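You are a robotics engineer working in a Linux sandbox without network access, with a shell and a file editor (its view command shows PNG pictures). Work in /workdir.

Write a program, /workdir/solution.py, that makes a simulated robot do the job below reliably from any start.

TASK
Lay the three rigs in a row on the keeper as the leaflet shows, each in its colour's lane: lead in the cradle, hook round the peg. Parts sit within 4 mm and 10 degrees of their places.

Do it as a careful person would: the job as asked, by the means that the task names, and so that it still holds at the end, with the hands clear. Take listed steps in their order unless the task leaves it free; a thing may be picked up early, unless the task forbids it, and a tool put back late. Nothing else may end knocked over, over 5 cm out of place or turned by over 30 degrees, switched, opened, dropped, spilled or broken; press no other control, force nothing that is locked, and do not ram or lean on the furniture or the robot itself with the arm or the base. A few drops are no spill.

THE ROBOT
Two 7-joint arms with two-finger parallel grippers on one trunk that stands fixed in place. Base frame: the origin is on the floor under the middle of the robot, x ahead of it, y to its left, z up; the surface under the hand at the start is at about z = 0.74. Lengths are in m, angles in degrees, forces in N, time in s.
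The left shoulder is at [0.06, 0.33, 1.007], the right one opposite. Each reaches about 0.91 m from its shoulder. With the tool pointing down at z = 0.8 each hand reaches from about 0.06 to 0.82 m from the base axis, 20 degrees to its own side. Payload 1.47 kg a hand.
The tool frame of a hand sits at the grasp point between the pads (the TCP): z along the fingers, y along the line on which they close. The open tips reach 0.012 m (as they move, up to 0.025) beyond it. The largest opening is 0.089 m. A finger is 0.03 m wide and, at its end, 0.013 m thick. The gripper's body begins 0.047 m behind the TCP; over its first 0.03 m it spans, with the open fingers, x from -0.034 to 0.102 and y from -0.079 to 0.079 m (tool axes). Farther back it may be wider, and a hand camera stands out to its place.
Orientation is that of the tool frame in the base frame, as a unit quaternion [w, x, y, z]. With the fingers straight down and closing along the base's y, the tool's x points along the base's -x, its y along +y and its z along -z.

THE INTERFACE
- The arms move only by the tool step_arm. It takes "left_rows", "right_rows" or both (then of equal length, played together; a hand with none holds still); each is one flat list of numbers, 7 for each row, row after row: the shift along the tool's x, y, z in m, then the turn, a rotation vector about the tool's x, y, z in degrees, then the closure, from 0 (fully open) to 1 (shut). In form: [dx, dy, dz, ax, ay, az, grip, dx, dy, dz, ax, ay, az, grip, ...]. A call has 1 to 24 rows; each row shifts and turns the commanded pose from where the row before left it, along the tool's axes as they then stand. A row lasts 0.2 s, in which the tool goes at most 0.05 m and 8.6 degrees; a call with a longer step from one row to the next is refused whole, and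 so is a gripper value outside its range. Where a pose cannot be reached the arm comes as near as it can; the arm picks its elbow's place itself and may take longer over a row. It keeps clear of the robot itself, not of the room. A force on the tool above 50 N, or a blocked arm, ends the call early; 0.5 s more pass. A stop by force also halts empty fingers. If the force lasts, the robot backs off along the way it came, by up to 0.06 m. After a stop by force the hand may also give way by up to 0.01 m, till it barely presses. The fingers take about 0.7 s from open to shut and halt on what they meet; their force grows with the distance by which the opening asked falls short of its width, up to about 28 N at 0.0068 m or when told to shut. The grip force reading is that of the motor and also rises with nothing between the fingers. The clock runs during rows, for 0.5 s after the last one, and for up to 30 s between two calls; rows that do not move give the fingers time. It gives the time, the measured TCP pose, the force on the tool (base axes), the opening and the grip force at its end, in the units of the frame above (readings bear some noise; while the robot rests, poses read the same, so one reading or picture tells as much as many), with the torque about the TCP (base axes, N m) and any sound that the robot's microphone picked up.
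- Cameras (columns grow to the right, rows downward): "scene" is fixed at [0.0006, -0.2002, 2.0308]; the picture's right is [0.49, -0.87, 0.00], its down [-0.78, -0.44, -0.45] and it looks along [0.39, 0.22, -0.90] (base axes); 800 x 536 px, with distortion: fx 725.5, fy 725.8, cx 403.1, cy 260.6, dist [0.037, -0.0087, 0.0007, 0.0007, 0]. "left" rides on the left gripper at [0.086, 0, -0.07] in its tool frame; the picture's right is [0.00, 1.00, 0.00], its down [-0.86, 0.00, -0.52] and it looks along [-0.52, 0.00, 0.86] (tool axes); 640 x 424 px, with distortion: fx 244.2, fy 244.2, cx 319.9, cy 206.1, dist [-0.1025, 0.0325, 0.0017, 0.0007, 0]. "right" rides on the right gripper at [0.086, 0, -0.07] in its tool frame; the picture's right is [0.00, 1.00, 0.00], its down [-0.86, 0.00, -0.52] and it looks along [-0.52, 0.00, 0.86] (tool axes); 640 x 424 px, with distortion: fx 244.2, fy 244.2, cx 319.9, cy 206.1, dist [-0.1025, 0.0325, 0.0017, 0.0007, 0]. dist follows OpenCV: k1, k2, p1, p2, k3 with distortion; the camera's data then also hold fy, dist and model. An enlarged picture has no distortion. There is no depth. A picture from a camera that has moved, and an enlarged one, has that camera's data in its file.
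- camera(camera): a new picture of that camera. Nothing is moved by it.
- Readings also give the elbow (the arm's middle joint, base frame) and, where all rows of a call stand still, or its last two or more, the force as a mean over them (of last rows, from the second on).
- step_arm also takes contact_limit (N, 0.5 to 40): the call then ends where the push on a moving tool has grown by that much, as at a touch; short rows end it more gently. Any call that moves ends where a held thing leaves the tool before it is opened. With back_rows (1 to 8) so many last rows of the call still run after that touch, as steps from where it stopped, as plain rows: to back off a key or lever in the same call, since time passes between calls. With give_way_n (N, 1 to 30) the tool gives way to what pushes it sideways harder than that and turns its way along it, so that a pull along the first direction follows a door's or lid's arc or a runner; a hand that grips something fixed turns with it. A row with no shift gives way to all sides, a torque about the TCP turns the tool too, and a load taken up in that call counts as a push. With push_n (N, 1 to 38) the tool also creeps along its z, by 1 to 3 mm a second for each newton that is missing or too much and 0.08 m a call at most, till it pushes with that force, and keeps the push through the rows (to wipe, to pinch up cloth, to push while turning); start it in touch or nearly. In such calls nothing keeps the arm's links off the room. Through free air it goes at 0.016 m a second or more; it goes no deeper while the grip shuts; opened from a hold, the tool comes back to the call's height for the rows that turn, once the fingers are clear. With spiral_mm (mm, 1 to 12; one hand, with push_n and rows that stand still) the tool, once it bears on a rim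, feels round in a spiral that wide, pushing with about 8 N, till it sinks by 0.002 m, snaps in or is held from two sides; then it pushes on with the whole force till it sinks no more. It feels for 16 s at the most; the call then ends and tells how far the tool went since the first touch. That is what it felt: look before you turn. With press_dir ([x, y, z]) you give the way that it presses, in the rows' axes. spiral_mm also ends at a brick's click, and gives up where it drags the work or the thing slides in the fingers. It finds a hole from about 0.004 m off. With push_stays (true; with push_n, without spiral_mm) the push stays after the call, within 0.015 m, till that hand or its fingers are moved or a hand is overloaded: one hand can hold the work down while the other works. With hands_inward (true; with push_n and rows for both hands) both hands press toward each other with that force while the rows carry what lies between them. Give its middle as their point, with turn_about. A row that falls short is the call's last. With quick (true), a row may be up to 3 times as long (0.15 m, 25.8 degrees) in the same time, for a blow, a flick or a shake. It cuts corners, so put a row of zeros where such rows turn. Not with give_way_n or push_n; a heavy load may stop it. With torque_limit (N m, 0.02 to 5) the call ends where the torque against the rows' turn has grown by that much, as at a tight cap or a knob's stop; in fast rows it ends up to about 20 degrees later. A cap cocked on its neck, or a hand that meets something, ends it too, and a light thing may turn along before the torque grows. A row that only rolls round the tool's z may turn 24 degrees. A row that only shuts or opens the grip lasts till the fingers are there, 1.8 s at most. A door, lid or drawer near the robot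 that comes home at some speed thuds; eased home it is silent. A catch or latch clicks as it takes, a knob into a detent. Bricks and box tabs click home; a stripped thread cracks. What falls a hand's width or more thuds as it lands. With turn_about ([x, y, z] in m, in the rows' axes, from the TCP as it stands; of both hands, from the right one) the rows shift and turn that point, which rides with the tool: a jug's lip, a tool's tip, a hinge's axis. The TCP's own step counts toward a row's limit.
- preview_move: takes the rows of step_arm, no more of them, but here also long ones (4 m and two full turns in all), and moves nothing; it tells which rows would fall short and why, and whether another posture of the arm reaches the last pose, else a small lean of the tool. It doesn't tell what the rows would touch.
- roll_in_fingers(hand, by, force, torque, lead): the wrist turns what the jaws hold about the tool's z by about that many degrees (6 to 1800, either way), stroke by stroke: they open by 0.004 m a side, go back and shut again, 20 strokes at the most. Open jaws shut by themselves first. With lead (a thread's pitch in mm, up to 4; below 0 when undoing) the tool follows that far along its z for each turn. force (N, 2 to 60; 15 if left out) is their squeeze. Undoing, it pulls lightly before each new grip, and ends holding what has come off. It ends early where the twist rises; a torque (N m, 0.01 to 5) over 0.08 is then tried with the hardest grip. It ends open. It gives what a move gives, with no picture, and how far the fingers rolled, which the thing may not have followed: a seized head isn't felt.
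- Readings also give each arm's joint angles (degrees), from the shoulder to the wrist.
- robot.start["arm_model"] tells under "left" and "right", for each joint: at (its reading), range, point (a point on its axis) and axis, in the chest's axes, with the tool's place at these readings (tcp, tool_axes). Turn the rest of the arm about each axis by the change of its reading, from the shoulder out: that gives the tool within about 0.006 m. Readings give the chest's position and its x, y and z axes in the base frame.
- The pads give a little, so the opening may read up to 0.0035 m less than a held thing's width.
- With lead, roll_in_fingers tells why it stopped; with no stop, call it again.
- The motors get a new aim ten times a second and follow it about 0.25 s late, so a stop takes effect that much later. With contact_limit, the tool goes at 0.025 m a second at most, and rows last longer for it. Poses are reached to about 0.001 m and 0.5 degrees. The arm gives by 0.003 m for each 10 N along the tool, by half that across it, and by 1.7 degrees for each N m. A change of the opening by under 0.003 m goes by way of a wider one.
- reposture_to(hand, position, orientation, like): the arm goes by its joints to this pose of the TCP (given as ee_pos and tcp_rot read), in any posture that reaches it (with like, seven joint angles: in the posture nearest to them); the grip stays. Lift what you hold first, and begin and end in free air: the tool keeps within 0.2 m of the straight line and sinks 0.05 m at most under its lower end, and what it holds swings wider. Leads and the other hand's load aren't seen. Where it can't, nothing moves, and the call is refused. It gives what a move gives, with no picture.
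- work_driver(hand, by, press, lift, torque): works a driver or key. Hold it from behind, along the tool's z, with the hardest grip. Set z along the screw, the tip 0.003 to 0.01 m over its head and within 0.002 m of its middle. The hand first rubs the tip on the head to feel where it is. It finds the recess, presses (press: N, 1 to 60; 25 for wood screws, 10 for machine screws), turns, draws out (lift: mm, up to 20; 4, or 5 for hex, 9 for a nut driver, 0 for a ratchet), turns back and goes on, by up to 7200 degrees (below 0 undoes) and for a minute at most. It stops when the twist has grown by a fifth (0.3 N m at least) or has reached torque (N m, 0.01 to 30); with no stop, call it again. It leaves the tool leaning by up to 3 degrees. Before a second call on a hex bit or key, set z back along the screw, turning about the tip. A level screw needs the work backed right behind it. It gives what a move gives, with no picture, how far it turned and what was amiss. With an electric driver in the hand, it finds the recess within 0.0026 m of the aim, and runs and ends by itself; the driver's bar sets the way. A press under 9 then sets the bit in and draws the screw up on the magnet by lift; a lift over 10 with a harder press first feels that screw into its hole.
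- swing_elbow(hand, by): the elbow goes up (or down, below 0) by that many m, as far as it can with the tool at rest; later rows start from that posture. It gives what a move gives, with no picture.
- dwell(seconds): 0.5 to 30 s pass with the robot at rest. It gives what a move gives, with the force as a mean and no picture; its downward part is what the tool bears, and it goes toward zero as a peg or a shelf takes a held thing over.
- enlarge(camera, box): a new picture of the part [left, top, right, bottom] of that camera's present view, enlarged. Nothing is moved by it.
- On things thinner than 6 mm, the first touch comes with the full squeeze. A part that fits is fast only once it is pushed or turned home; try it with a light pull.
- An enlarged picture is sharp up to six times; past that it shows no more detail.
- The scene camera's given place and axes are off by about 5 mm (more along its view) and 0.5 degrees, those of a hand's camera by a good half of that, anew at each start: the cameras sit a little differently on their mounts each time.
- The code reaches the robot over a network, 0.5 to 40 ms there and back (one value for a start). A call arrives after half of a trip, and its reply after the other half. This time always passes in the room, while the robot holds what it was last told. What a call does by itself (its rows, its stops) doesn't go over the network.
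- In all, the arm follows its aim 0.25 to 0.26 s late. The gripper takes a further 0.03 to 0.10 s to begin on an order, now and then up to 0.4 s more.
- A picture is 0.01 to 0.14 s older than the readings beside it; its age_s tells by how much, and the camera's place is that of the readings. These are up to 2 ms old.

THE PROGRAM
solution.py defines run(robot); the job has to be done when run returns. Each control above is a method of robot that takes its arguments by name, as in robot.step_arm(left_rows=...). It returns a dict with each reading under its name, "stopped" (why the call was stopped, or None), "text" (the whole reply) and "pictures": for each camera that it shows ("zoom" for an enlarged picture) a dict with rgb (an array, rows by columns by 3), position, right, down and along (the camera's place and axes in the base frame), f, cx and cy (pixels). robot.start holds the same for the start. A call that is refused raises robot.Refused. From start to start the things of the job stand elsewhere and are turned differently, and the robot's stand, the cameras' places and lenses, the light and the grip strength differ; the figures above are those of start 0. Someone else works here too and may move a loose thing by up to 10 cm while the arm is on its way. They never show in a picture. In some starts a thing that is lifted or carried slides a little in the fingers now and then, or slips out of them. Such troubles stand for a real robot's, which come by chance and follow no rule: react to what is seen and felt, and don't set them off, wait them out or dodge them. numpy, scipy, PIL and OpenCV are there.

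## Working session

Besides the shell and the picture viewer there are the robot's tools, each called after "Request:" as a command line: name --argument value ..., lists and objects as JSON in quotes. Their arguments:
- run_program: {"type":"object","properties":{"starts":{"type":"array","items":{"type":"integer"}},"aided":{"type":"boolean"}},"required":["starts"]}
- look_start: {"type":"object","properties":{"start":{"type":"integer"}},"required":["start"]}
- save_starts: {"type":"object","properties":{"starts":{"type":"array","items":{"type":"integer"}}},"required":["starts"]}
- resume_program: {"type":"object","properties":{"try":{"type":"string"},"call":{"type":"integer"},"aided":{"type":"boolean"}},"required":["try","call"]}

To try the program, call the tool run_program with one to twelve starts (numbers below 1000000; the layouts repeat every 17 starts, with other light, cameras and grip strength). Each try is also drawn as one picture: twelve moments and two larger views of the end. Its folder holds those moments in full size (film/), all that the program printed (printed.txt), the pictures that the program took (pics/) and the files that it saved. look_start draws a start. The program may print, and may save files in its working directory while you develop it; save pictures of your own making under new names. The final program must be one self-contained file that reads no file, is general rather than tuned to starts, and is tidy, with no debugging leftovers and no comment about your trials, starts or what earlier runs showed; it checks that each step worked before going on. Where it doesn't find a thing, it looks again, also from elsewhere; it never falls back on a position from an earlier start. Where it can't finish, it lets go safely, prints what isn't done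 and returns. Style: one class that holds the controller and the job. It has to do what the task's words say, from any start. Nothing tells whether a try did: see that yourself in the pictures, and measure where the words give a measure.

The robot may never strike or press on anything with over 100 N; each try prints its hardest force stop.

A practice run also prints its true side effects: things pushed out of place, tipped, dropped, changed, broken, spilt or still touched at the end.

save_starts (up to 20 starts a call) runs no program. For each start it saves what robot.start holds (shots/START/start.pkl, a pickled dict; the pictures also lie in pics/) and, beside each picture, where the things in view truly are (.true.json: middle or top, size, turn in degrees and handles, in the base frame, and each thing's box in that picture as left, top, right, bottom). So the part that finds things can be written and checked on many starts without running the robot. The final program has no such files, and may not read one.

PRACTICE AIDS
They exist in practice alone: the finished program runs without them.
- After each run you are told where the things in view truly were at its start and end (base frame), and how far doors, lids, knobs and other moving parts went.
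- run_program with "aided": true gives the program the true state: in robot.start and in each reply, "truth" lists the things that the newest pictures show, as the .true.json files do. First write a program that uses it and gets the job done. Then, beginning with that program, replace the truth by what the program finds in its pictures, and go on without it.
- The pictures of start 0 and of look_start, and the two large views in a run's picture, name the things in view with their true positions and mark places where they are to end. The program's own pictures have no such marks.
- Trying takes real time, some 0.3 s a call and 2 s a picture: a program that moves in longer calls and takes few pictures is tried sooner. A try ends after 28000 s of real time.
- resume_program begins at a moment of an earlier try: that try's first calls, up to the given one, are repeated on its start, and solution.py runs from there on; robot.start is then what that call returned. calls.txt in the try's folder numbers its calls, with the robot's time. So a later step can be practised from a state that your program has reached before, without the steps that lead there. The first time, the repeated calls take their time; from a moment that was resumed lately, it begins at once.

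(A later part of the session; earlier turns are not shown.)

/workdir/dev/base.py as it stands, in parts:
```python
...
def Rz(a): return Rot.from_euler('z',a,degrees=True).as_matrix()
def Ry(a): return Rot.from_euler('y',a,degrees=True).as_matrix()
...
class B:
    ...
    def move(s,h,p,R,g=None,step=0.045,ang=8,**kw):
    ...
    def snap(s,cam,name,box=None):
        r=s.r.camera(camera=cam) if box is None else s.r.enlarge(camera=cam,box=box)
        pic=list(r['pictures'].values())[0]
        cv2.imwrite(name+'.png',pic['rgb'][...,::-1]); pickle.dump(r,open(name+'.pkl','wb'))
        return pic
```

View /workdir/runs/003_start1/film.png

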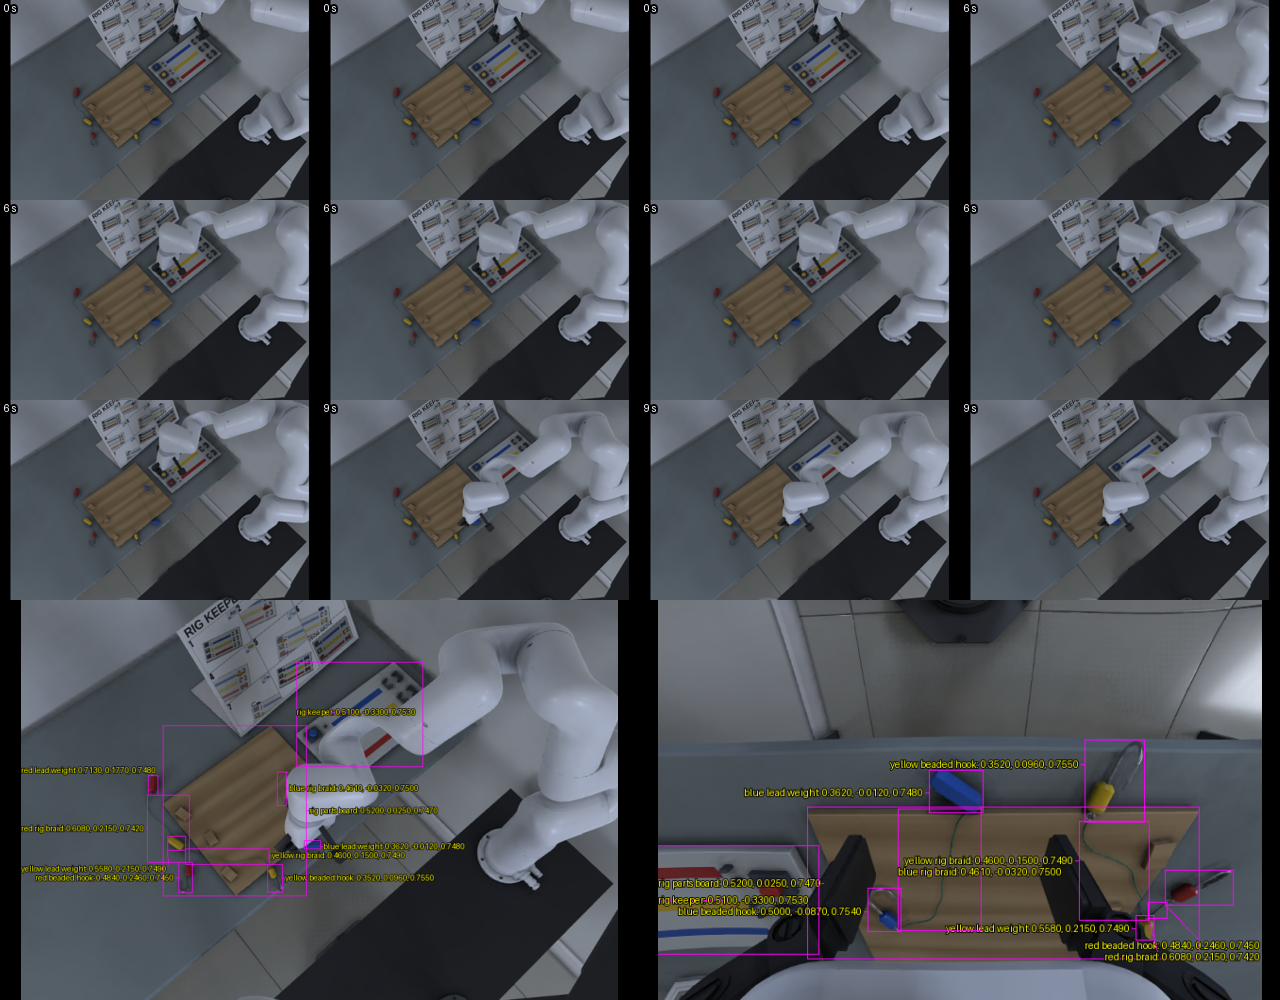

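View /workdir/runs/003_start1/leaf.png

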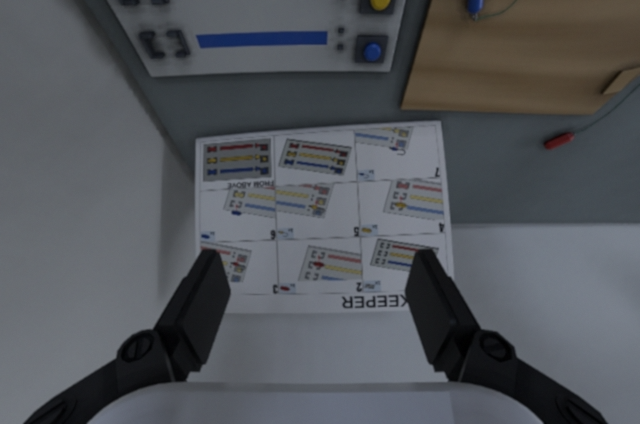

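View /workdir/runs/003_start1/leafs.png

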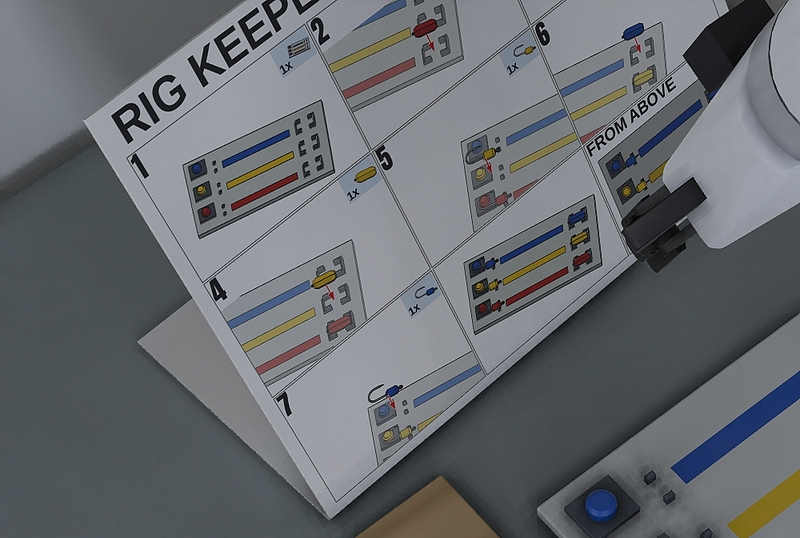

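View /workdir/runs/003_start1/keeper.png

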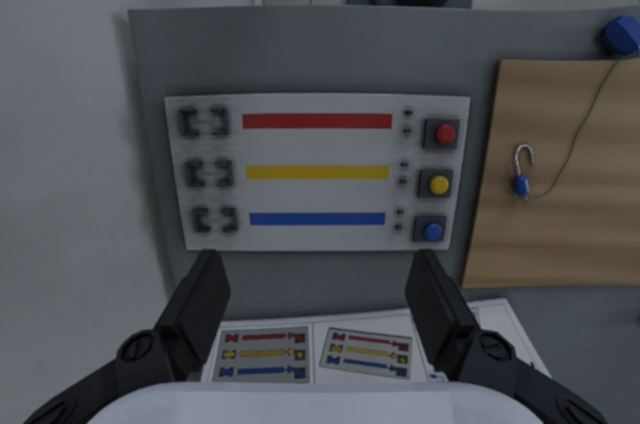

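View /workdir/runs/003_start1/pegz.png

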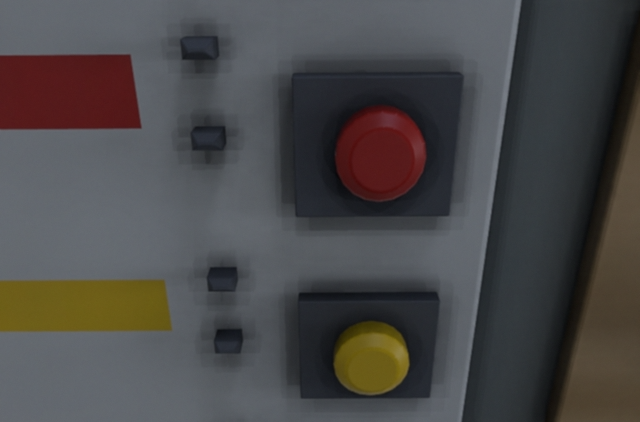

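View /workdir/runs/003_start1/hookz.png

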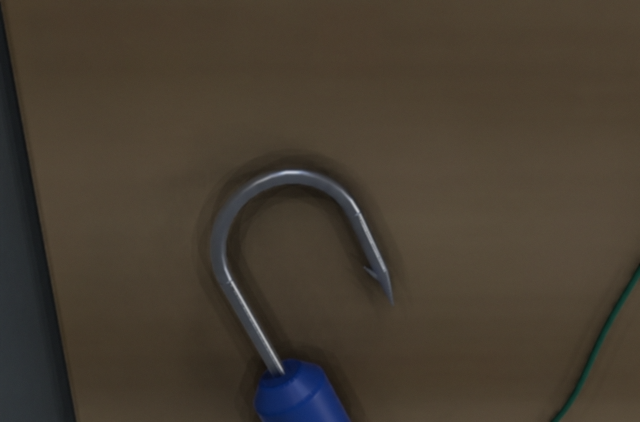

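View /workdir/runs/003_start1/leadz.png

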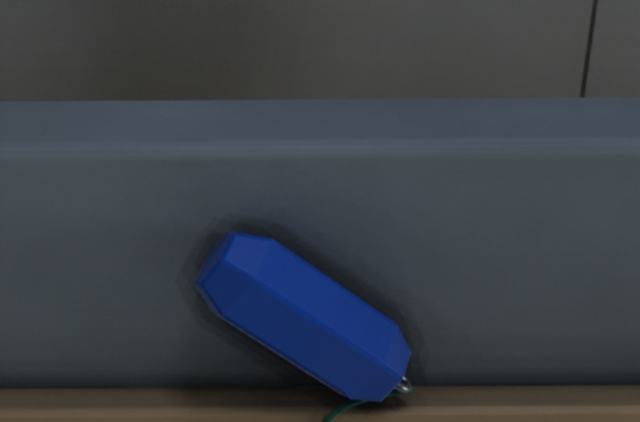

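```bash
cd /workdir; cat >> dev/base.py <<'EOF'

class Kin:
    def __init__(s,start,h):
        m=start['arm_model'][h]; s.q0=np.array(m['at']); s.rng=np.array(m['range'])
        c=np.array(start['chest position'])
        s.pt=np.array(m['point'])+c; s.ax=np.array(m['axis']); s.ax/=np.linalg.norm(s.ax,axis=1)[:,None]
        s.tcp=np.array(m['tcp'])+c; s.R=np.array(m['tool_axes']).T
    def fk(s,q):
        R=np.eye(3);t=np.zeros(3);pts=[]
        for i in range(7):
            pts.append(R@s.pt[i]+t)
            Ri=Rot.from_rotvec(s.ax[i]*(q[i]-s.q0[i]),degrees=True).as_matrix()
            t=t+R@(s.pt[i]-Ri@s.pt[i]); R=R@Ri
        return R@s.tcp+t,R@s.R,np.array(pts)
EOF
cat > /tmp/k.py <<'EOF'
import sys; sys.path.insert(0,'dev')
from base import *
np.set_printoptions(precision=4,suppress=True)
for i in (0,1):
  st=pickle.load(open(f'shots/{i}/start.pkl','rb'))
  for h in ('left','right'):
    k=Kin(st,h)
    for q in ([0]*7,[30,0,0,90,0,90,0],[0,10,0,90,0,80,30]):
        p,R,pts=k.fk(np.array(q,float)); print(h,q,p,R[:,0],R[:,2]); 
        if q[3]==0: print(pts)
for i in range(17):
  st=pickle.load(open(f'shots/{i}/start.pkl','rb')); print(i,st['left_joint angles'],st['right_joint angles'],st['right_elbow'])
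EOF
python3 /tmp/k.py
```

```text
left [0, 0, 0, 0, 0, 0, 0] [-0.0408  0.3299  1.8893] [-1.      0.0002  0.0001] [0.0001 0.     1.    ]
[[ 0.0601  0.33    1.007 ]
 [ 0.0601  0.33    1.007 ]
 [ 0.0601  0.33    1.3001]
 [ 0.1126  0.33    1.2999]
 [ 0.0351  0.33    1.6424]
 [ 0.0351  0.33    1.6424]
 [-0.0409  0.33    1.7395]]
left [30, 0, 0, 90, 0, 90, 0] [0.4679 0.0944 1.1306] [ 0.866  -0.5    -0.0001] [-0.0001  0.0001 -1.    ]
left [0, 10, 0, 90, 0, 80, 30] [0.5894 0.3298 1.0564] [ 0.866   0.5    -0.0001] [-0.0001 -0.     -1.    ]
right [0, 0, 0, 0, 0, 0, 0] [-0.0409 -0.33    1.8894] [-1.      0.0001  0.0001] [ 0.0001 -0.      1.    ]
[[ 0.0601 -0.33    1.007 ]
 [ 0.0601 -0.33    1.007 ]
 [ 0.0601 -0.33    1.3   ]
 [ 0.1126 -0.33    1.3   ]
 [ 0.035  -0.3301  1.6426]
 [ 0.035  -0.3301  1.6426]
 [-0.0409 -0.33    1.7396]]
right [30, 0, 0, 90, 0, 90, 0] [ 0.468  -0.0946  1.1307] [ 0.8661  0.4999 -0.0001] [-0. -0. -1.]
right [0, 10, 0, 90, 0, 80, 30] [ 0.5894 -0.33    1.0565] [ 0.866  -0.5001 -0.    ] [-0.0001 -0.     -1.    ]
left [0, 0, 0, 0, 0, 0, 0] [-0.0409  0.3301  1.8894] [-1.     -0.0002 -0.    ] [-0.      0.0001  1.    ]
[[ 0.0601  0.3301  1.0071]
 [ 0.0601  0.3301  1.0071]
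 [ 0.0601  0.3301  1.3001]
 [ 0.1126  0.3301  1.3001]
 [ 0.0352  0.3301  1.6426]
 [ 0.0352  0.3301  1.6426]
 [-0.0409  0.3301  1.7396]]
left [30, 0, 0, 90, 0, 90, 0] [0.4681 0.0946 1.1308] [ 0.8661 -0.4999  0.    ] [ 0. -0. -1.]
left [0, 10, 0, 90, 0, 80, 30] [0.5895 0.3302 1.0565] [0.866  0.5001 0.    ] [ 0.  0. -1.]
right [0, 0, 0, 0, 0, 0, 0] [-0.0409 -0.3299  1.8894] [-1.      0.0001  0.0001] [0.0001 0.0002 1.    ]
[[ 0.0601 -0.3299  1.0071]
 [ 0.0601 -0.3299  1.0071]
 [ 0.06   -0.3299  1.3001]
 [ 0.1126 -0.3298  1.3001]
 [ 0.0351 -0.3298  1.6426]
 [ 0.0351 -0.3298  1.6426]
 [-0.0409 -0.3299  1.7396]]
right [30, 0, 0, 90, 0, 90, 0] [ 0.468  -0.0945  1.1308] [ 0.866   0.5001 -0.0001] [-0.0001 -0.0001 -1.    ]
right [0, 10, 0, 90, 0, 80, 30] [ 0.5894 -0.33    1.0566] [ 0.8661 -0.4999 -0.0001] [-0.0001  0.     -1.    ]
0 [77.7, -30.0, -47.3, 126.3, -22.3, 76.0, -139.8] [42.9, -13.6, -4.5, 116.4, -1.1, 77.1, -141.3] [0.0512, -0.3465, 1.3052]
1 [-37.1, 8.2, -3.6, 104.0, 0.6, 67.7, 139.1] [71.7, -14.4, -60.1, 114.2, -13.0, 73.5, -163.9] [0.0837, -0.3908, 1.2957]
2 [40.0, -13.9, -13.9, 117.1, -3.4, 76.4, -152.7] [82.4, -24.6, -49.6, 120.7, -19.1, 76.6, -140.0] [0.0866, -0.4252, 1.2881]
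3 [54.9, -31.2, -29.8, 121.5, -14.9, 86.4, -150.2] [73.4, -8.7, -51.3, 119.6, -7.4, 66.0, -154.6] [0.0998, -0.3555, 1.3027]
4 [38.2, -17.2, -14.2, 122.1, -4.2, 74.7, -154.3] [28.7, -21.8, -8.6, 121.0, -3.2, 80.5, -158.7] [0.0141, -0.3644, 1.2962]
5 [-62.1, -24.5, 44.9, 120.5, 17.5, 78.0, 156.3] [36.2, -9.0, 4.1, 112.0, 0.7, 77.0, -139.9] [0.0637, -0.3237, 1.3066]
6 [39.8, -12.9, -13.6, 120.1, -3.2, 72.5, -152.5] [7.0, -1.0, 2.8, 113.6, 0.0, 67.4, -170.2] [0.1072, -0.3242, 1.3031]
7 [83.2, -38.0, -46.0, 117.6, -26.4, 90.8, -136.3] [52.9, -12.3, -25.6, 123.9, -5.7, 67.3, -149.9] [0.0651, -0.3561, 1.3029]
8 [58.9, -33.6, -48.7, 127.3, -25.2, 77.6, -158.8] [36.0, -6.2, 5.9, 104.8, 0.6, 81.4, -138.2] [0.0715, -0.3149, 1.3029]
9 [60.8, -26.7, -32.9, 117.9, -14.2, 85.2, -148.0] [30.1, -5.6, -0.3, 112.0, 0.0, 73.6, -150.2] [0.0823, -0.3186, 1.3045]
10 [43.6, -20.4, -19.6, 121.2, -6.9, 78.1, -153.5] [55.5, -9.9, -25.6, 113.4, -4.4, 75.6, -148.7] [0.077, -0.3464, 1.306]
11 [36.5, -23.9, -15.4, 119.6, -6.2, 83.5, -156.9] [83.3, -19.7, -51.6, 122.4, -16.2, 70.9, -141.2] [0.0924, -0.4015, 1.2945]
12 [74.1, -26.9, -44.4, 124.9, -19.1, 75.8, -142.2] [46.5, -14.1, -7.8, 112.0, -1.9, 82.0, -140.8] [0.0495, -0.3477, 1.3053]
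13 [39.9, -12.9, -13.6, 119.4, -3.1, 73.2, -152.4] [-65.5, -36.9, 56.6, 126.2, 30.8, 78.2, 158.0] [0.0333, -0.1735, 1.2586]
14 [78.8, -25.1, -59.3, 122.8, -22.6, 72.0, -150.6] [74.3, -18.1, -52.9, 123.9, -15.5, 68.0, -151.3] [0.0825, -0.3985, 1.2973]
15 [43.7, -28.4, -22.9, 128.4, -10.9, 78.3, -154.4] [46.2, -15.8, -8.4, 117.2, -2.3, 78.4, -141.4] [0.0445, -0.3576, 1.3031]
16 [78.5, -41.2, -45.8, 126.5, -28.3, 85.5, -136.8] [83.3, -19.4, -50.6, 119.2, -15.5, 74.0, -141.3] [0.0916, -0.3993, 1.2943]
```

```bash
cd /workdir; cat >> dev/base.py <<'EOF'

def quat(R):
    x,y,z,w=Rot.from_matrix(R).as_quat(); return [float(w),float(x),float(y),float(z)]
def tool(yaw,tilt=0):
    "tool x heading yaw; tilt>0 swings the fingers toward tool +x (camera looks more downward)"
    return Rz(yaw)@np.diag([1.,-1.,-1.])@Ry(tilt)
def ik(k,h,p,R,j7hint=0):
    from scipy.optimize import least_squares
    sg=1 if h=='right' else -1
    w=np.array(p)-0.247*R[:,2]-k.pt[0]
    hd=np.degrees(np.arctan2(w[1],w[0])); yaw=np.degrees(np.arctan2(R[1,0],R[0,0]))
    j7=(sg*(hd-yaw)+180)%360-180
    q=np.array([sg*hd,10,0,110,0,60,j7])
    def res(x):
        qq=np.insert(x,2,0); pp,RR,_=k.fk(qq)
        return np.r_[(pp-p)*10,Rot.from_matrix(RR@R.T).as_rotvec()]
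    r=least_squares(res,np.delete(q,2),x_scale=50)
    return np.insert(r.x,2,0),np.abs(r.fun).max()
def repost(b,h,p,R):
    k=Kin(b.r.start,h); q,e=ik(k,h,p,R); print('like',q.round(1),e)
    b.last=b.r.reposture_to(hand=h,position=[float(v) for v in p],orientation=quat(R),like=[float(v) for v in q])
    b.cmd[h]=(np.array(p,float),R); print(b.last['stopped'],b.last['clock'],b.last[h+'_ee_pos'],b.last[h+'_joint angles'])
def say(b,h): print(b.last['clock'],b.last[h+'_ee_pos'],b.last[h+'_tcp_rot'],b.last[h+'_joint angles'],b.last[h+'_elbow'],b.last[h+'_contact_force'],b.last[h+'_width'])
EOF
cat dev/base.py > solution.py; cat >> solution.py <<'EOF'
def run(robot):
    b=B(robot)
    repost(b,'left',[0.35,0.45,1.05],tool(0))
    repost(b,'right',[0.42,-0.15,1.05],tool(180))
    b.move('right',[0.58,-0.09,1.0],tool(175,-42)); say(b,'right')
    b.snap('right','leaf')
    for i in range(3):
        for j in range(3):
            b.snap('right',f'leaf{i}{j}',[130+j*120,30+i*75,130+j*120+141,30+i*75+94])
    b.move('right',[0.42,-0.15,1.0],tool(180)); say(b,'right')
    b.move('right',[0.36,-0.28,0.92],tool(90,20)); say(b,'right')
    b.snap('right','k1')
    b.move('right',[0.36,-0.37,0.83],tool(90,0)); say(b,'right')
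    b.snap('right','k2')
    b.snap('right','k2z',[200,80,440,240])
    b.move('right',[0.36,-0.17,0.83],tool(90,0)); say(b,'right')
    b.snap('right','k3')
    b.snap('right','k3z',[200,80,440,240])
    b.move('right',[0.36,-0.17,0.83],tool(0,0)); say(b,'right')
    b.snap('right','k4')
    b.snap('right','k4z',[200,140,440,300])
    b.move('right',[0.36,-0.17,0.83],tool(-90,0)); say(b,'right')
    b.snap('right','k5')
    b.snap('right','k5z',[200,140,440,300])
    b.move('right',[0.36,-0.37,0.83],tool(0,0)); say(b,'right')
    b.snap('right','k6')
    b.snap('right','k6z',[200,140,440,300])
    b.move('right',[0.36,-0.28,1.0],tool(0,0)); say(b,'right')
    b.snap('right','k7')
EOF
```

```text
(no output)
```

Request:
run_program --starts '[4]' --aided true

```text
start 4: the program ran to its end; ended at 25 s after 33 calls; force stops 0; side effects: none; picture: runs/004_start4/film.png
truly, at the start (base frame, m): red beaded hook middle [0.52, 0.117, 0.749], turned -33.0 degrees; red lead weight middle [0.555, -0.035, 0.748], turned 16.0 degrees; yellow beaded hook middle [0.214, 0.14, 0.749], turned 173.0 degrees; yellow lead weight middle [0.349, 0.251, 0.748], turned -8.0 degrees; blue beaded hook middle [0.303, 0.165, 0.754], turned -94.0 degrees; blue lead weight middle [0.354, 0.071, 0.758], turned -131.0 degrees; blue rig braid middle [0.352, 0.1, 0.751]; rig parts board middle [0.37, 0.075, 0.747], turned -90.0 degrees; rig keeper middle [0.36, -0.28, 0.753], turned -90.0 degrees; red rig braid middle [0.505, 0.031, 0.749]; yellow rig braid middle [0.255, 0.203, 0.747]; rig leaflet middle [0.735, -0.094, 0.873], turned -95.0 degrees
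truly, at the end (base frame, m): red beaded hook middle [0.52, 0.117, 0.749], turned -33.0 degrees; red lead weight middle [0.555, -0.035, 0.748], turned 16.0 degrees; yellow beaded hook middle [0.214, 0.14, 0.749], turned 173.0 degrees; yellow lead weight middle [0.349, 0.251, 0.748], turned -8.0 degrees; blue beaded hook middle [0.303, 0.165, 0.754], turned -94.0 degrees; blue lead weight middle [0.354, 0.071, 0.758], turned -131.0 degrees; rig keeper middle [0.36, -0.28, 0.753], turned -90.0 degrees; yellow rig braid middle [0.255, 0.203, 0.747]; red rig braid middle [0.505, 0.031, 0.749]; rig parts board middle [0.37, 0.075, 0.747], turned -90.0 degrees; rig leaflet middle [0.735, -0.094, 0.873], turned -95.0 degrees
like [-22.5 -32.5   0.  132.9   0.   79.6 -22.5] 1.021405182655144e-13
None 3.6 [0.3494, 0.4505, 1.0497] [-22.3, -32.3, -0.3, 132.7, 0.0, 79.8, -22.3]
like [  26.6  -14.9    0.   118.8   -0.    76.2 -153.4] 8.71264171919961e-11
None 4.5 [0.4201, -0.1497, 1.0501] [27.8, -14.8, -1.0, 118.6, -0.4, 76.3, -153.1]
6.2 [0.5803, -0.0892, 1.0015] [0.358, 0.041, 0.933, -0.016] [21.6, 0.4, 7.2, 124.0, -51.1, 28.6, -106.2] [0.1082, -0.3048, 1.3004] [0.7, 0.8, -0.5] 0.0885
8.2 [0.4208, -0.1498, 1.0008] [0.002, 0.0, 1.0, 0.002] [26.2, -14.1, 0.2, 126.1, 0.2, 67.7, -153.6] [0.0417, -0.3395, 1.3036] [0.5, -0.7, 0.9] 0.0885
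11.1 [0.361, -0.2811, 0.9186] [-0.122, 0.697, 0.695, 0.126] [6.6, -30.1, -10.1, 154.4, 18.2, 57.0, -102.1] [-0.0409, -0.3522, 1.2866] [0.2, 0.0, -0.1] 0.0885
12.3 [0.3583, -0.3692, 0.8297] [-0.004, 0.706, 0.708, 0.001] [-2.9, -18.7, -5.2, 161.1, -2.2, 37.9, -96.1] [0.0156, -0.3318, 1.3046] [1.0, 0.8, 0.0] 0.0885
14.0 [0.3591, -0.1691, 0.8298] [-0.002, 0.707, 0.707, -0.001] [13.4, -11.0, 15.3, 153.8, 5.1, 37.1, -65.7] [0.0496, -0.3176, 1.3033] [0.5, 0.5, -0.1] 0.0885
16.9 [0.3601, -0.1703, 0.8302] [0.0, 1.0, -0.001, 0.0] [0.1, -12.3, 29.0, 153.8, 9.8, 37.4, 20.8] [0.0425, -0.3026, 1.304] [0.2, 0.2, 1.0] 0.0885
20.0 [0.3605, -0.1705, 0.8297] [0.001, -0.706, 0.708, 0.0] [-11.5, -13.9, 41.1, 153.7, 15.1, 37.7, 106.8] [0.0359, -0.292, 1.3006] [0.1, -0.1, -0.8] 0.0885
23.0 [0.3608, -0.37, 0.8297] [-0.002, 1.0, 0.0, -0.002] [-9.9, -18.2, 2.5, 160.7, 1.6, 37.6, -8.9] [0.0189, -0.3202, 1.3022] [0.5, 0.1, 0.7] 0.0885
24.6 [0.359, -0.2788, 0.9976] [0.002, 1.0, 0.001, 0.001] [-4.6, -35.3, 11.8, 142.7, 6.9, 72.1, 2.9] [-0.0672, -0.308, 1.2778] [-0.1, -0.3, 0.0] 0.0885
```

```bash
cd /workdir/runs/004_start4; python3 -c "
import cv2,numpy as np
m=np.vstack([np.hstack([cv2.imread(f'leaf{i}{j}.png') for j in range(3)]) for i in range(3)])
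m=cv2.rotate(m,cv2.ROTATE_180); cv2.imwrite('../../pics/leaf.png',cv2.convertScaleAbs(m,alpha=1.4))
m=np.vstack([np.hstack([cv2.imread(n+'.png') for n in r]) for r in (('k1','k2','k2z'),('k3z','k4z','k5z'),('k6','k6z','k7'))])
cv2.imwrite('../../pics/k.png',cv2.convertScaleAbs(m,alpha=1.4))
"
```

```text
Traceback (most recent call last):
  File "<string>", line 5, in <module>
    m=np.vstack([np.hstack([cv2.imread(n+'.png') for n in r]) for r in (('k1','k2','k2z'),('k3z','k4z','k5z'),('k6','k6z','k7'))])
                 ~~~~~~~~~^^^^^^^^^^^^^^^^^^^^^^^^^^^^^^^^^^^
ValueError: all the input array dimensions except for the concatenation axis must match exactly, but along dimension 0, the array at index 0 has size 424 and the array at index 2 has size 422
```

View /workdir/pics/leaf.png

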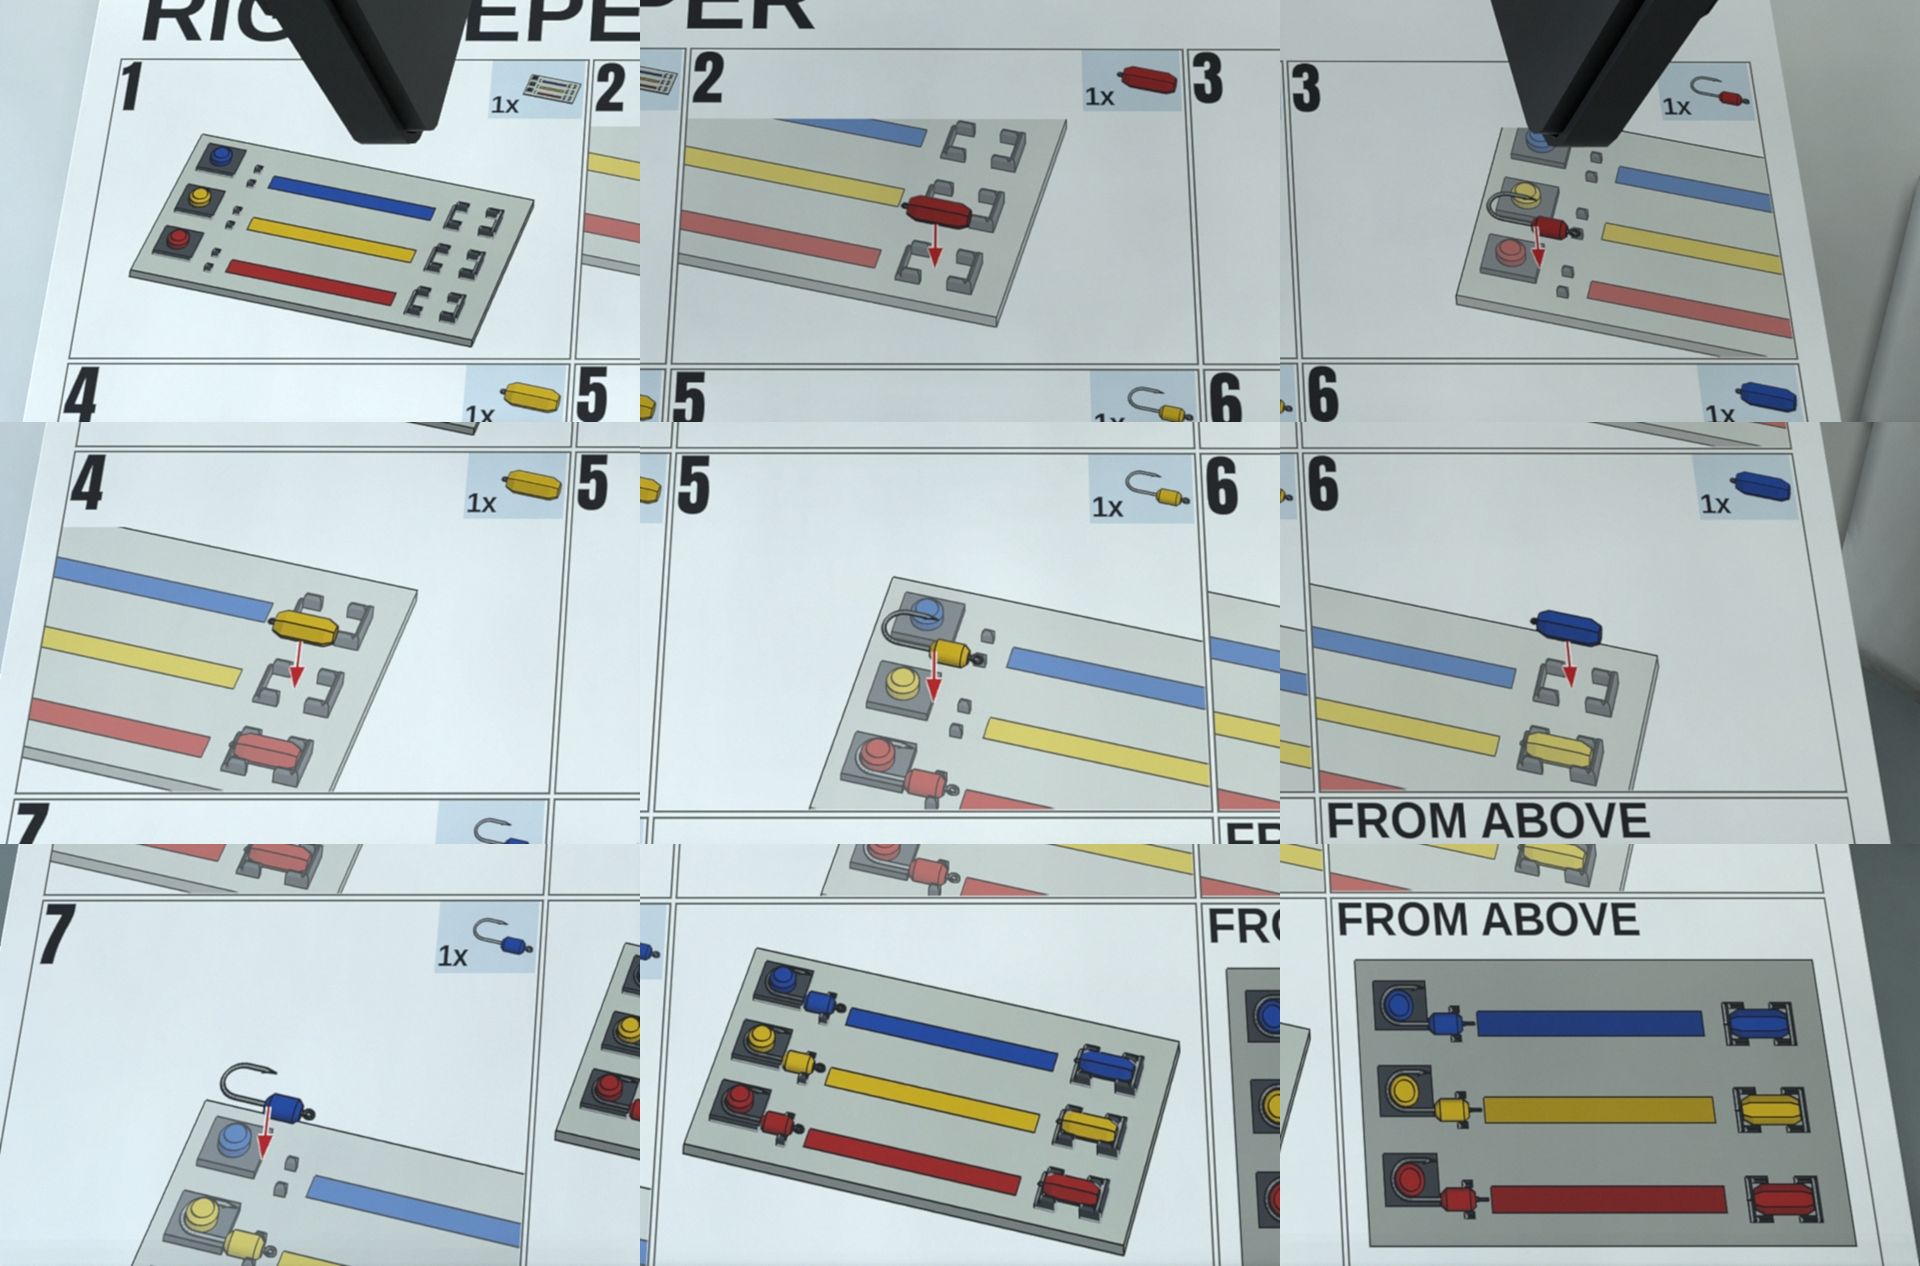

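View /workdir/pics/k.png

```text
The path /workdir/pics/k.png does not exist. Please provide a valid path.
```

```bash
cd /workdir; cat > dev/mont.py <<'EOF'
import cv2,numpy as np,sys
def mont(files,out,cols=3,size=(640,424),gain=1.0,label=True):
    ims=[]
    for f in files:
        im=cv2.imread(f) if isinstance(f,str) else f
        im=cv2.convertScaleAbs(cv2.resize(im,size,interpolation=cv2.INTER_AREA),alpha=gain)
        if label and isinstance(f,str): cv2.putText(im,f[-34:],(4,14),0,0.45,(0,255,255),1)
        ims.append(im)
    while len(ims)%cols: ims.append(ims[0]*0)
    cv2.imwrite(out,np.vstack([np.hstack(ims[i:i+cols]) for i in range(0,len(ims),cols)]))
if __name__=='__main__':
    cols=int(sys.argv[2]); w=min(800,1920//cols)
    mont(sys.argv[3:],sys.argv[1],cols,(w,int(w*424/640)),1.3)
EOF
cd runs/004_start4; python3 ../../dev/mont.py ../../pics/k.png 3 k1.png k2.png k2z.png k3z.png k4z.png k5z.png k6.png k6z.png k7.png; cat pics/0*zoom.json | head -c 900
```

```text
{"position": [0.4704, -0.0804, 0.9953], "right": [0.0872, 0.9961, 0.0004], "down": [0.2882, -0.0257, 0.9572], "along": [0.9536, -0.0834, -0.2893], "f": 945.8, "cx": 817.7, "cy": 746.1, "age_s": 0.095}{"position": [0.4705, -0.0804, 0.9953], "right": [0.0873, 0.9961, 0.0003], "down": [0.2883, -0.0256, 0.9572], "along": [0.9536, -0.0835, -0.2894], "f": 992.7, "cx": 317.9, "cy": 760.7, "age_s": 0.082}{"position": [0.4705, -0.0805, 0.9952], "right": [0.0873, 0.9961, 0.0002], "down": [0.2883, -0.0255, 0.9572], "along": [0.9536, -0.0835, -0.2893], "f": 949.8, "cx": -182.7, "cy": 747.1, "age_s": 0.088}{"position": [0.4706, -0.0806, 0.9952], "right": [0.0873, 0.9961, 0.0003], "down": [0.288, -0.0256, 0.9573], "along": [0.9537, -0.0835, -0.2891], "f": 1008.9, "cx": 842.8, "cy": 450.9, "age_s": 0.085}{"position":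 [0.4706, -0.0806, 0.9952], "right": [0.0873, 0.9961, 0.0004], "down": [0.2877, -0.0257
```

View /workdir/pics/k.png

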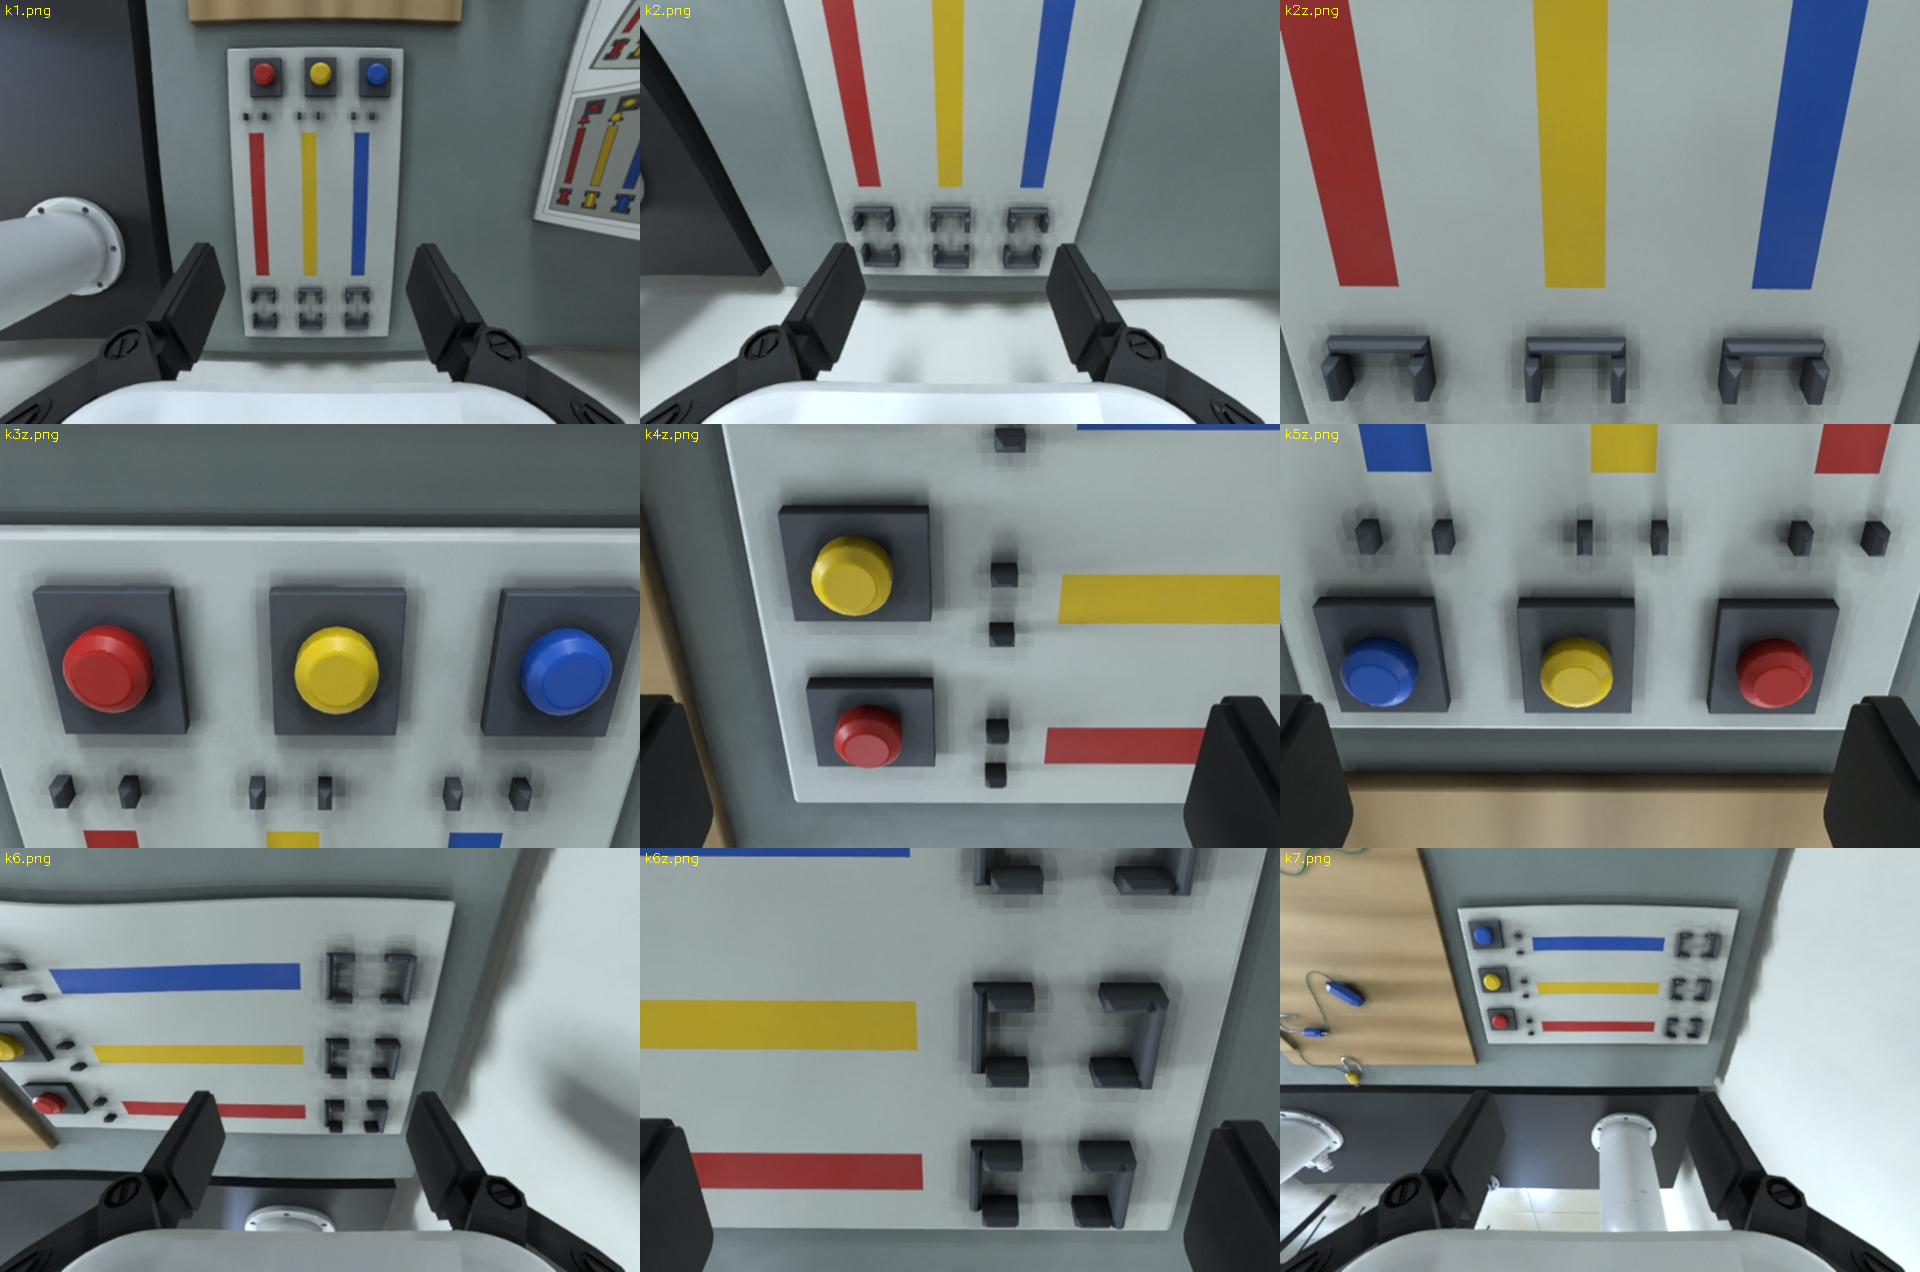

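```bash
cd /workdir; cat > dev/cam.py <<'EOF'
import numpy as np, cv2, pickle
from scipy.spatial.transform import Rotation as Rot
from scipy.optimize import least_squares
np.set_printoptions(precision=4,suppress=True,linewidth=160)
class View:
    def __init__(s,pic,d=np.zeros(6)):
        s.pic=pic; s.rgb=pic['rgb']
        R=np.array([pic['right'],pic['down'],pic['along']]).T
        u,_,vt=np.linalg.svd(R); s.R0=u@vt; s.p0=np.array(pic['position'])
        s.f=np.array([pic['f'],pic.get('fy',pic['f'])]); s.c=np.array([pic['cx'],pic['cy']]); s.dist=np.array(pic.get('dist',np.zeros(5)),float)
        s.set(d)
    def set(s,d):
        s.p=s.p0+s.R0@d[:3]; s.R=s.R0@Rot.from_rotvec(d[3:6]).as_matrix()
    def proj(s,P):
        q=(np.asarray(P)-s.p)@s.R; z=np.maximum(q[...,2],1e-3); x=q[...,0]/z; y=q[...,1]/z
        k1,k2,p1,p2,k3=s.dist; r2=x*x+y*y; k=1+r2*(k1+r2*(k2+r2*k3))
        return np.stack([x*k+2*p1*x*y+p2*(r2+2*x*x),y*k+p1*(r2+2*y*y)+2*p2*x*y],-1)*s.f+s.c
    def norm(s,uv):
        uv=np.asarray(uv,float).reshape(-1,1,2)
        K=np.array([[s.f[0],0,s.c[0]],[0,s.f[1],s.c[1]],[0,0,1]])
        n=cv2.undistortPointsIter(uv,K,s.dist,None,None,(3,30,1e-9)).reshape(-1,2)
        return np.c_[n,np.ones(len(n))]
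    def hit(s,uv,z):
        d=s.norm(uv)@s.R.T; return s.p+d*((z-s.p[2])/d[:,2])[:,None]
    def ortho(s,c,half,z,res):
        # rows: -x down ; cols: -y right
        xs=c[0]+half[0]-np.arange(int(2*half[0]/res))*res; ys=c[1]+half[1]-np.arange(int(2*half[1]/res))*res
        X,Y=np.meshgrid(xs,ys,indexing='ij'); uv=s.proj(np.stack([X,Y,X*0+z],-1)).astype(np.float32)
        return cv2.remap(s.rgb,uv[...,0],uv[...,1],cv2.INTER_CUBIC)
def load(f,d=np.zeros(6)):
    r=pickle.load(open(f,'rb')); v=View(list(r['pictures'].values())[0],d); v.reply=r; return v
EOF
cat > /tmp/cal.py <<'EOF'
import sys; sys.path.insert(0,'/workdir/dev')
from cam import *
from skimage import measure
EOF
python3 /tmp/cal.py 2>&1 | tail -1
cat > /tmp/cal.py <<'EOF'
import sys; sys.path.insert(0,'/workdir/dev')
from cam import *
from scipy import ndimage as ndi
names='k1 k2 k2z k3 k3z k4 k4z k5 k5z k6 k6z k7'.split()
V=[load(f'/workdir/runs/004_start4/{n}.pkl') for n in names]
def chroma(rgb):
    f=rgb.astype(np.float32); r,g,b=f[...,0],f[...,1],f[...,2]
    return [r-(g+b)/2,(r+g)/2-b,b-(r+g)/2]
# params: d(6), z, x0, pitch, halfw, y0,y1, yaw
def edges(par):
    z,x0,pitch,hw,y0,y1,yaw=par[6:13]; out=[]
    for i in range(3):
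        xc=(i-1)*pitch; P=[];N=[]
        for t in np.linspace(y0+.003,y1-.003,30):
            for sgn in(-1,1): P.append([xc+sgn*hw,t]);N.append([sgn,0])
        for t in np.linspace(-hw*.6,hw*.6,8):
            P.append([xc+t,y0]);N.append([0,-1]);P.append([xc+t,y1]);N.append([0,1])
        R=np.array([[np.cos(yaw),-np.sin(yaw)],[np.sin(yaw),np.cos(yaw)]])
        P=np.array(P)@R.T+[0.36+x0,-0.28];N=np.array(N)@R.T
        out.append((np.c_[P,np.full(len(P),z)],np.c_[N,np.zeros(len(N))]))
    return out
par=np.r_[np.zeros(6),0.75,-0.005,0.055,0.007,-0.085,0.075,0]
for it,span in enumerate([0.012,0.008,0.004,0.003,0.003]):
    obs=[]
    for v in V:
        v.set(par[:6]); ch=chroma(v.rgb); o=[]
        for i,(P,N) in enumerate(edges(par)):
            t=np.linspace(-span,span,61); Q=P[:,None]+t[None,:,None]*N[:,None]; uv=v.proj(Q)
            ok=(uv.min(1)>2).all(1)&(uv.max(1)<np.array(v.rgb.shape[1::-1])-3).all(1)&(((P-v.p)@v.R)[:,2]>0.03)
            s=ndi.map_coordinates(ch[i],[uv[...,1],uv[...,0]],order=1)
            hi=s[:,:30].max(1); lo=s[:,-5:].mean(1); ok&=(hi>50)&(lo<20)
            lum=ndi.map_coordinates(v.rgb.mean(2),[uv[:,-1,1],uv[:,-1,0]],order=1); ok&=lum>80
            m=(hi+lo)/2; k=60-np.argmax(s[:,::-1]>m[:,None],1); k=np.clip(k,0,59); a=np.arange(len(k))
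            fr=(s[a,k]-m)/np.maximum(s[a,k]-s[a,k+1],1e-6)
            e=uv[a,k]+fr[:,None]*(uv[a,k+1]-uv[a,k])
            o.append((ok,v.norm(e)))
        obs.append(o)
    def res(p,split=False):
        E=edges(p);out=[]
        for v,o in zip(V,obs):
            v.set(p[:6]); rr=[]
            for (P,N),(ok,n) in zip(E,o):
                d=n@v.R.T; H=v.p+d*((p[6]-v.p[2])/d[:,2])[:,None]
                rr.append((((H-P)*N).sum(1))[ok]*1000)
            out.append(np.concatenate(rr))
        return out if split else np.concatenate(out)
    r=least_squares(res,par,loss='soft_l1',f_scale=0.2,x_scale=0.001); par=r.x
    print(par[:3]*1000,np.degrees(par[3:6]),par[6:],np.median(np.abs(r.fun)))
print([(n,len(x),round(float(np.median(np.abs(x))),2)) for n,x in zip(names,res(par,True)) if len(x)])
np.save('/workdir/runs/004_start4/d.npy',par[:6])
EOF
python3 /tmp/cal.py
```

```text
ModuleNotFoundError: No module named 'skimage'
[1.335  3.5575 0.7467] [-0.0554  0.3612 -0.2487] [ 0.7525 -0.0059  0.0553  0.0077 -0.0806  0.0791  0.0019] 0.17626643517430593
[1.4928 3.5621 1.9313] [ 0.018   0.319  -0.2661] [ 0.7522 -0.0059  0.0551  0.0077 -0.0804  0.0792  0.002 ] 0.16985793629108958
[1.4771 3.6162 1.7647] [ 0.0132  0.3258 -0.2664] [ 0.7524 -0.0059  0.0551  0.0077 -0.0804  0.0792  0.0021] 0.16965163420395418
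[1.4859 3.6056 1.7306] [ 0.0101  0.3223 -0.267 ] [ 0.7524 -0.0059  0.0551  0.0077 -0.0804  0.0792  0.0021] 0.16260742874986986
[1.4888 3.5993 1.7191] [ 0.0085  0.3211 -0.267 ] [ 0.7524 -0.0059  0.0551  0.0077 -0.0804  0.0792  0.0021] 0.16257100117545548
[('k1', 228, 0.11), ('k2', 138, 0.11), ('k2z', 97, 0.15), ('k3', 228, 0.14), ('k3z', 30, 0.15), ('k4', 216, 0.27), ('k4z', 57, 0.15), ('k5', 114, 0.11), ('k5z', 36, 0.41), ('k6', 216, 0.19), ('k6z', 73, 0.75), ('k7', 228, 0.12)]
```

```bash
cd /workdir; cat >> dev/cam.py <<'EOF'
def gridded(v,c,half,z,res,gain=1.4,step=0.01):
    im=cv2.convertScaleAbs(v.ortho(c,half,z,res)[...,::-1],alpha=gain); ov=im.copy()
    for k in range(-30,31):
        r=int(round((half[0]-k*step)/res)); cc=int(round((half[1]-k*step)/res))
        cv2.line(ov,(0,r),(im.shape[1],r),(0,255,0),1); cv2.line(ov,(cc,0),(cc,im.shape[0]),(0,255,0),1)
        cv2.putText(ov,f'{k*step*1000:.0f}',(2,r-2),0,0.45,(255,0,255),1); cv2.putText(ov,f'{k*step*1000:.0f}',(cc+2,12),0,0.45,(255,0,255),1)
    return cv2.addWeighted(im,0.55,ov,0.45,0)
EOF
cat > /tmp/o.py <<'EOF'
import sys; sys.path.insert(0,'/workdir/dev')
from cam import *
D='/workdir/runs/004_start4/'; d=np.load(D+'d.npy')
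c=[0.36-0.0059,-0.28-0.125]; c2=[0.36-0.0059,-0.28+0.12]
a=[gridded(load(D+n+'.pkl',d),c,[.03,.045],0.7524,1e-4) for n in('k2z','k6z')]
b=[gridded(load(D+n+'.pkl',d),c2,[.035,.045],0.7524,1e-4) for n in('k3z','k4z')]
cv2.imwrite('/workdir/pics/o.png',np.vstack([np.hstack(a),np.hstack(b)]))
for n in ('k2z','k6z','k3z','k4z','k5z'): print(n,load(D+n+'.pkl',d).p-[0.3541,-0.28,0.7524])
EOF
python3 /tmp/o.py
```

```text
k2z [ 0.0066 -0.0075  0.148 ]
k6z [ 0.0898 -0.0916  0.1472]
k3z [0.0076 0.1927 0.1478]
k4z [0.0887 0.1079 0.1481]
k5z [0.0053 0.0267 0.1474]
```

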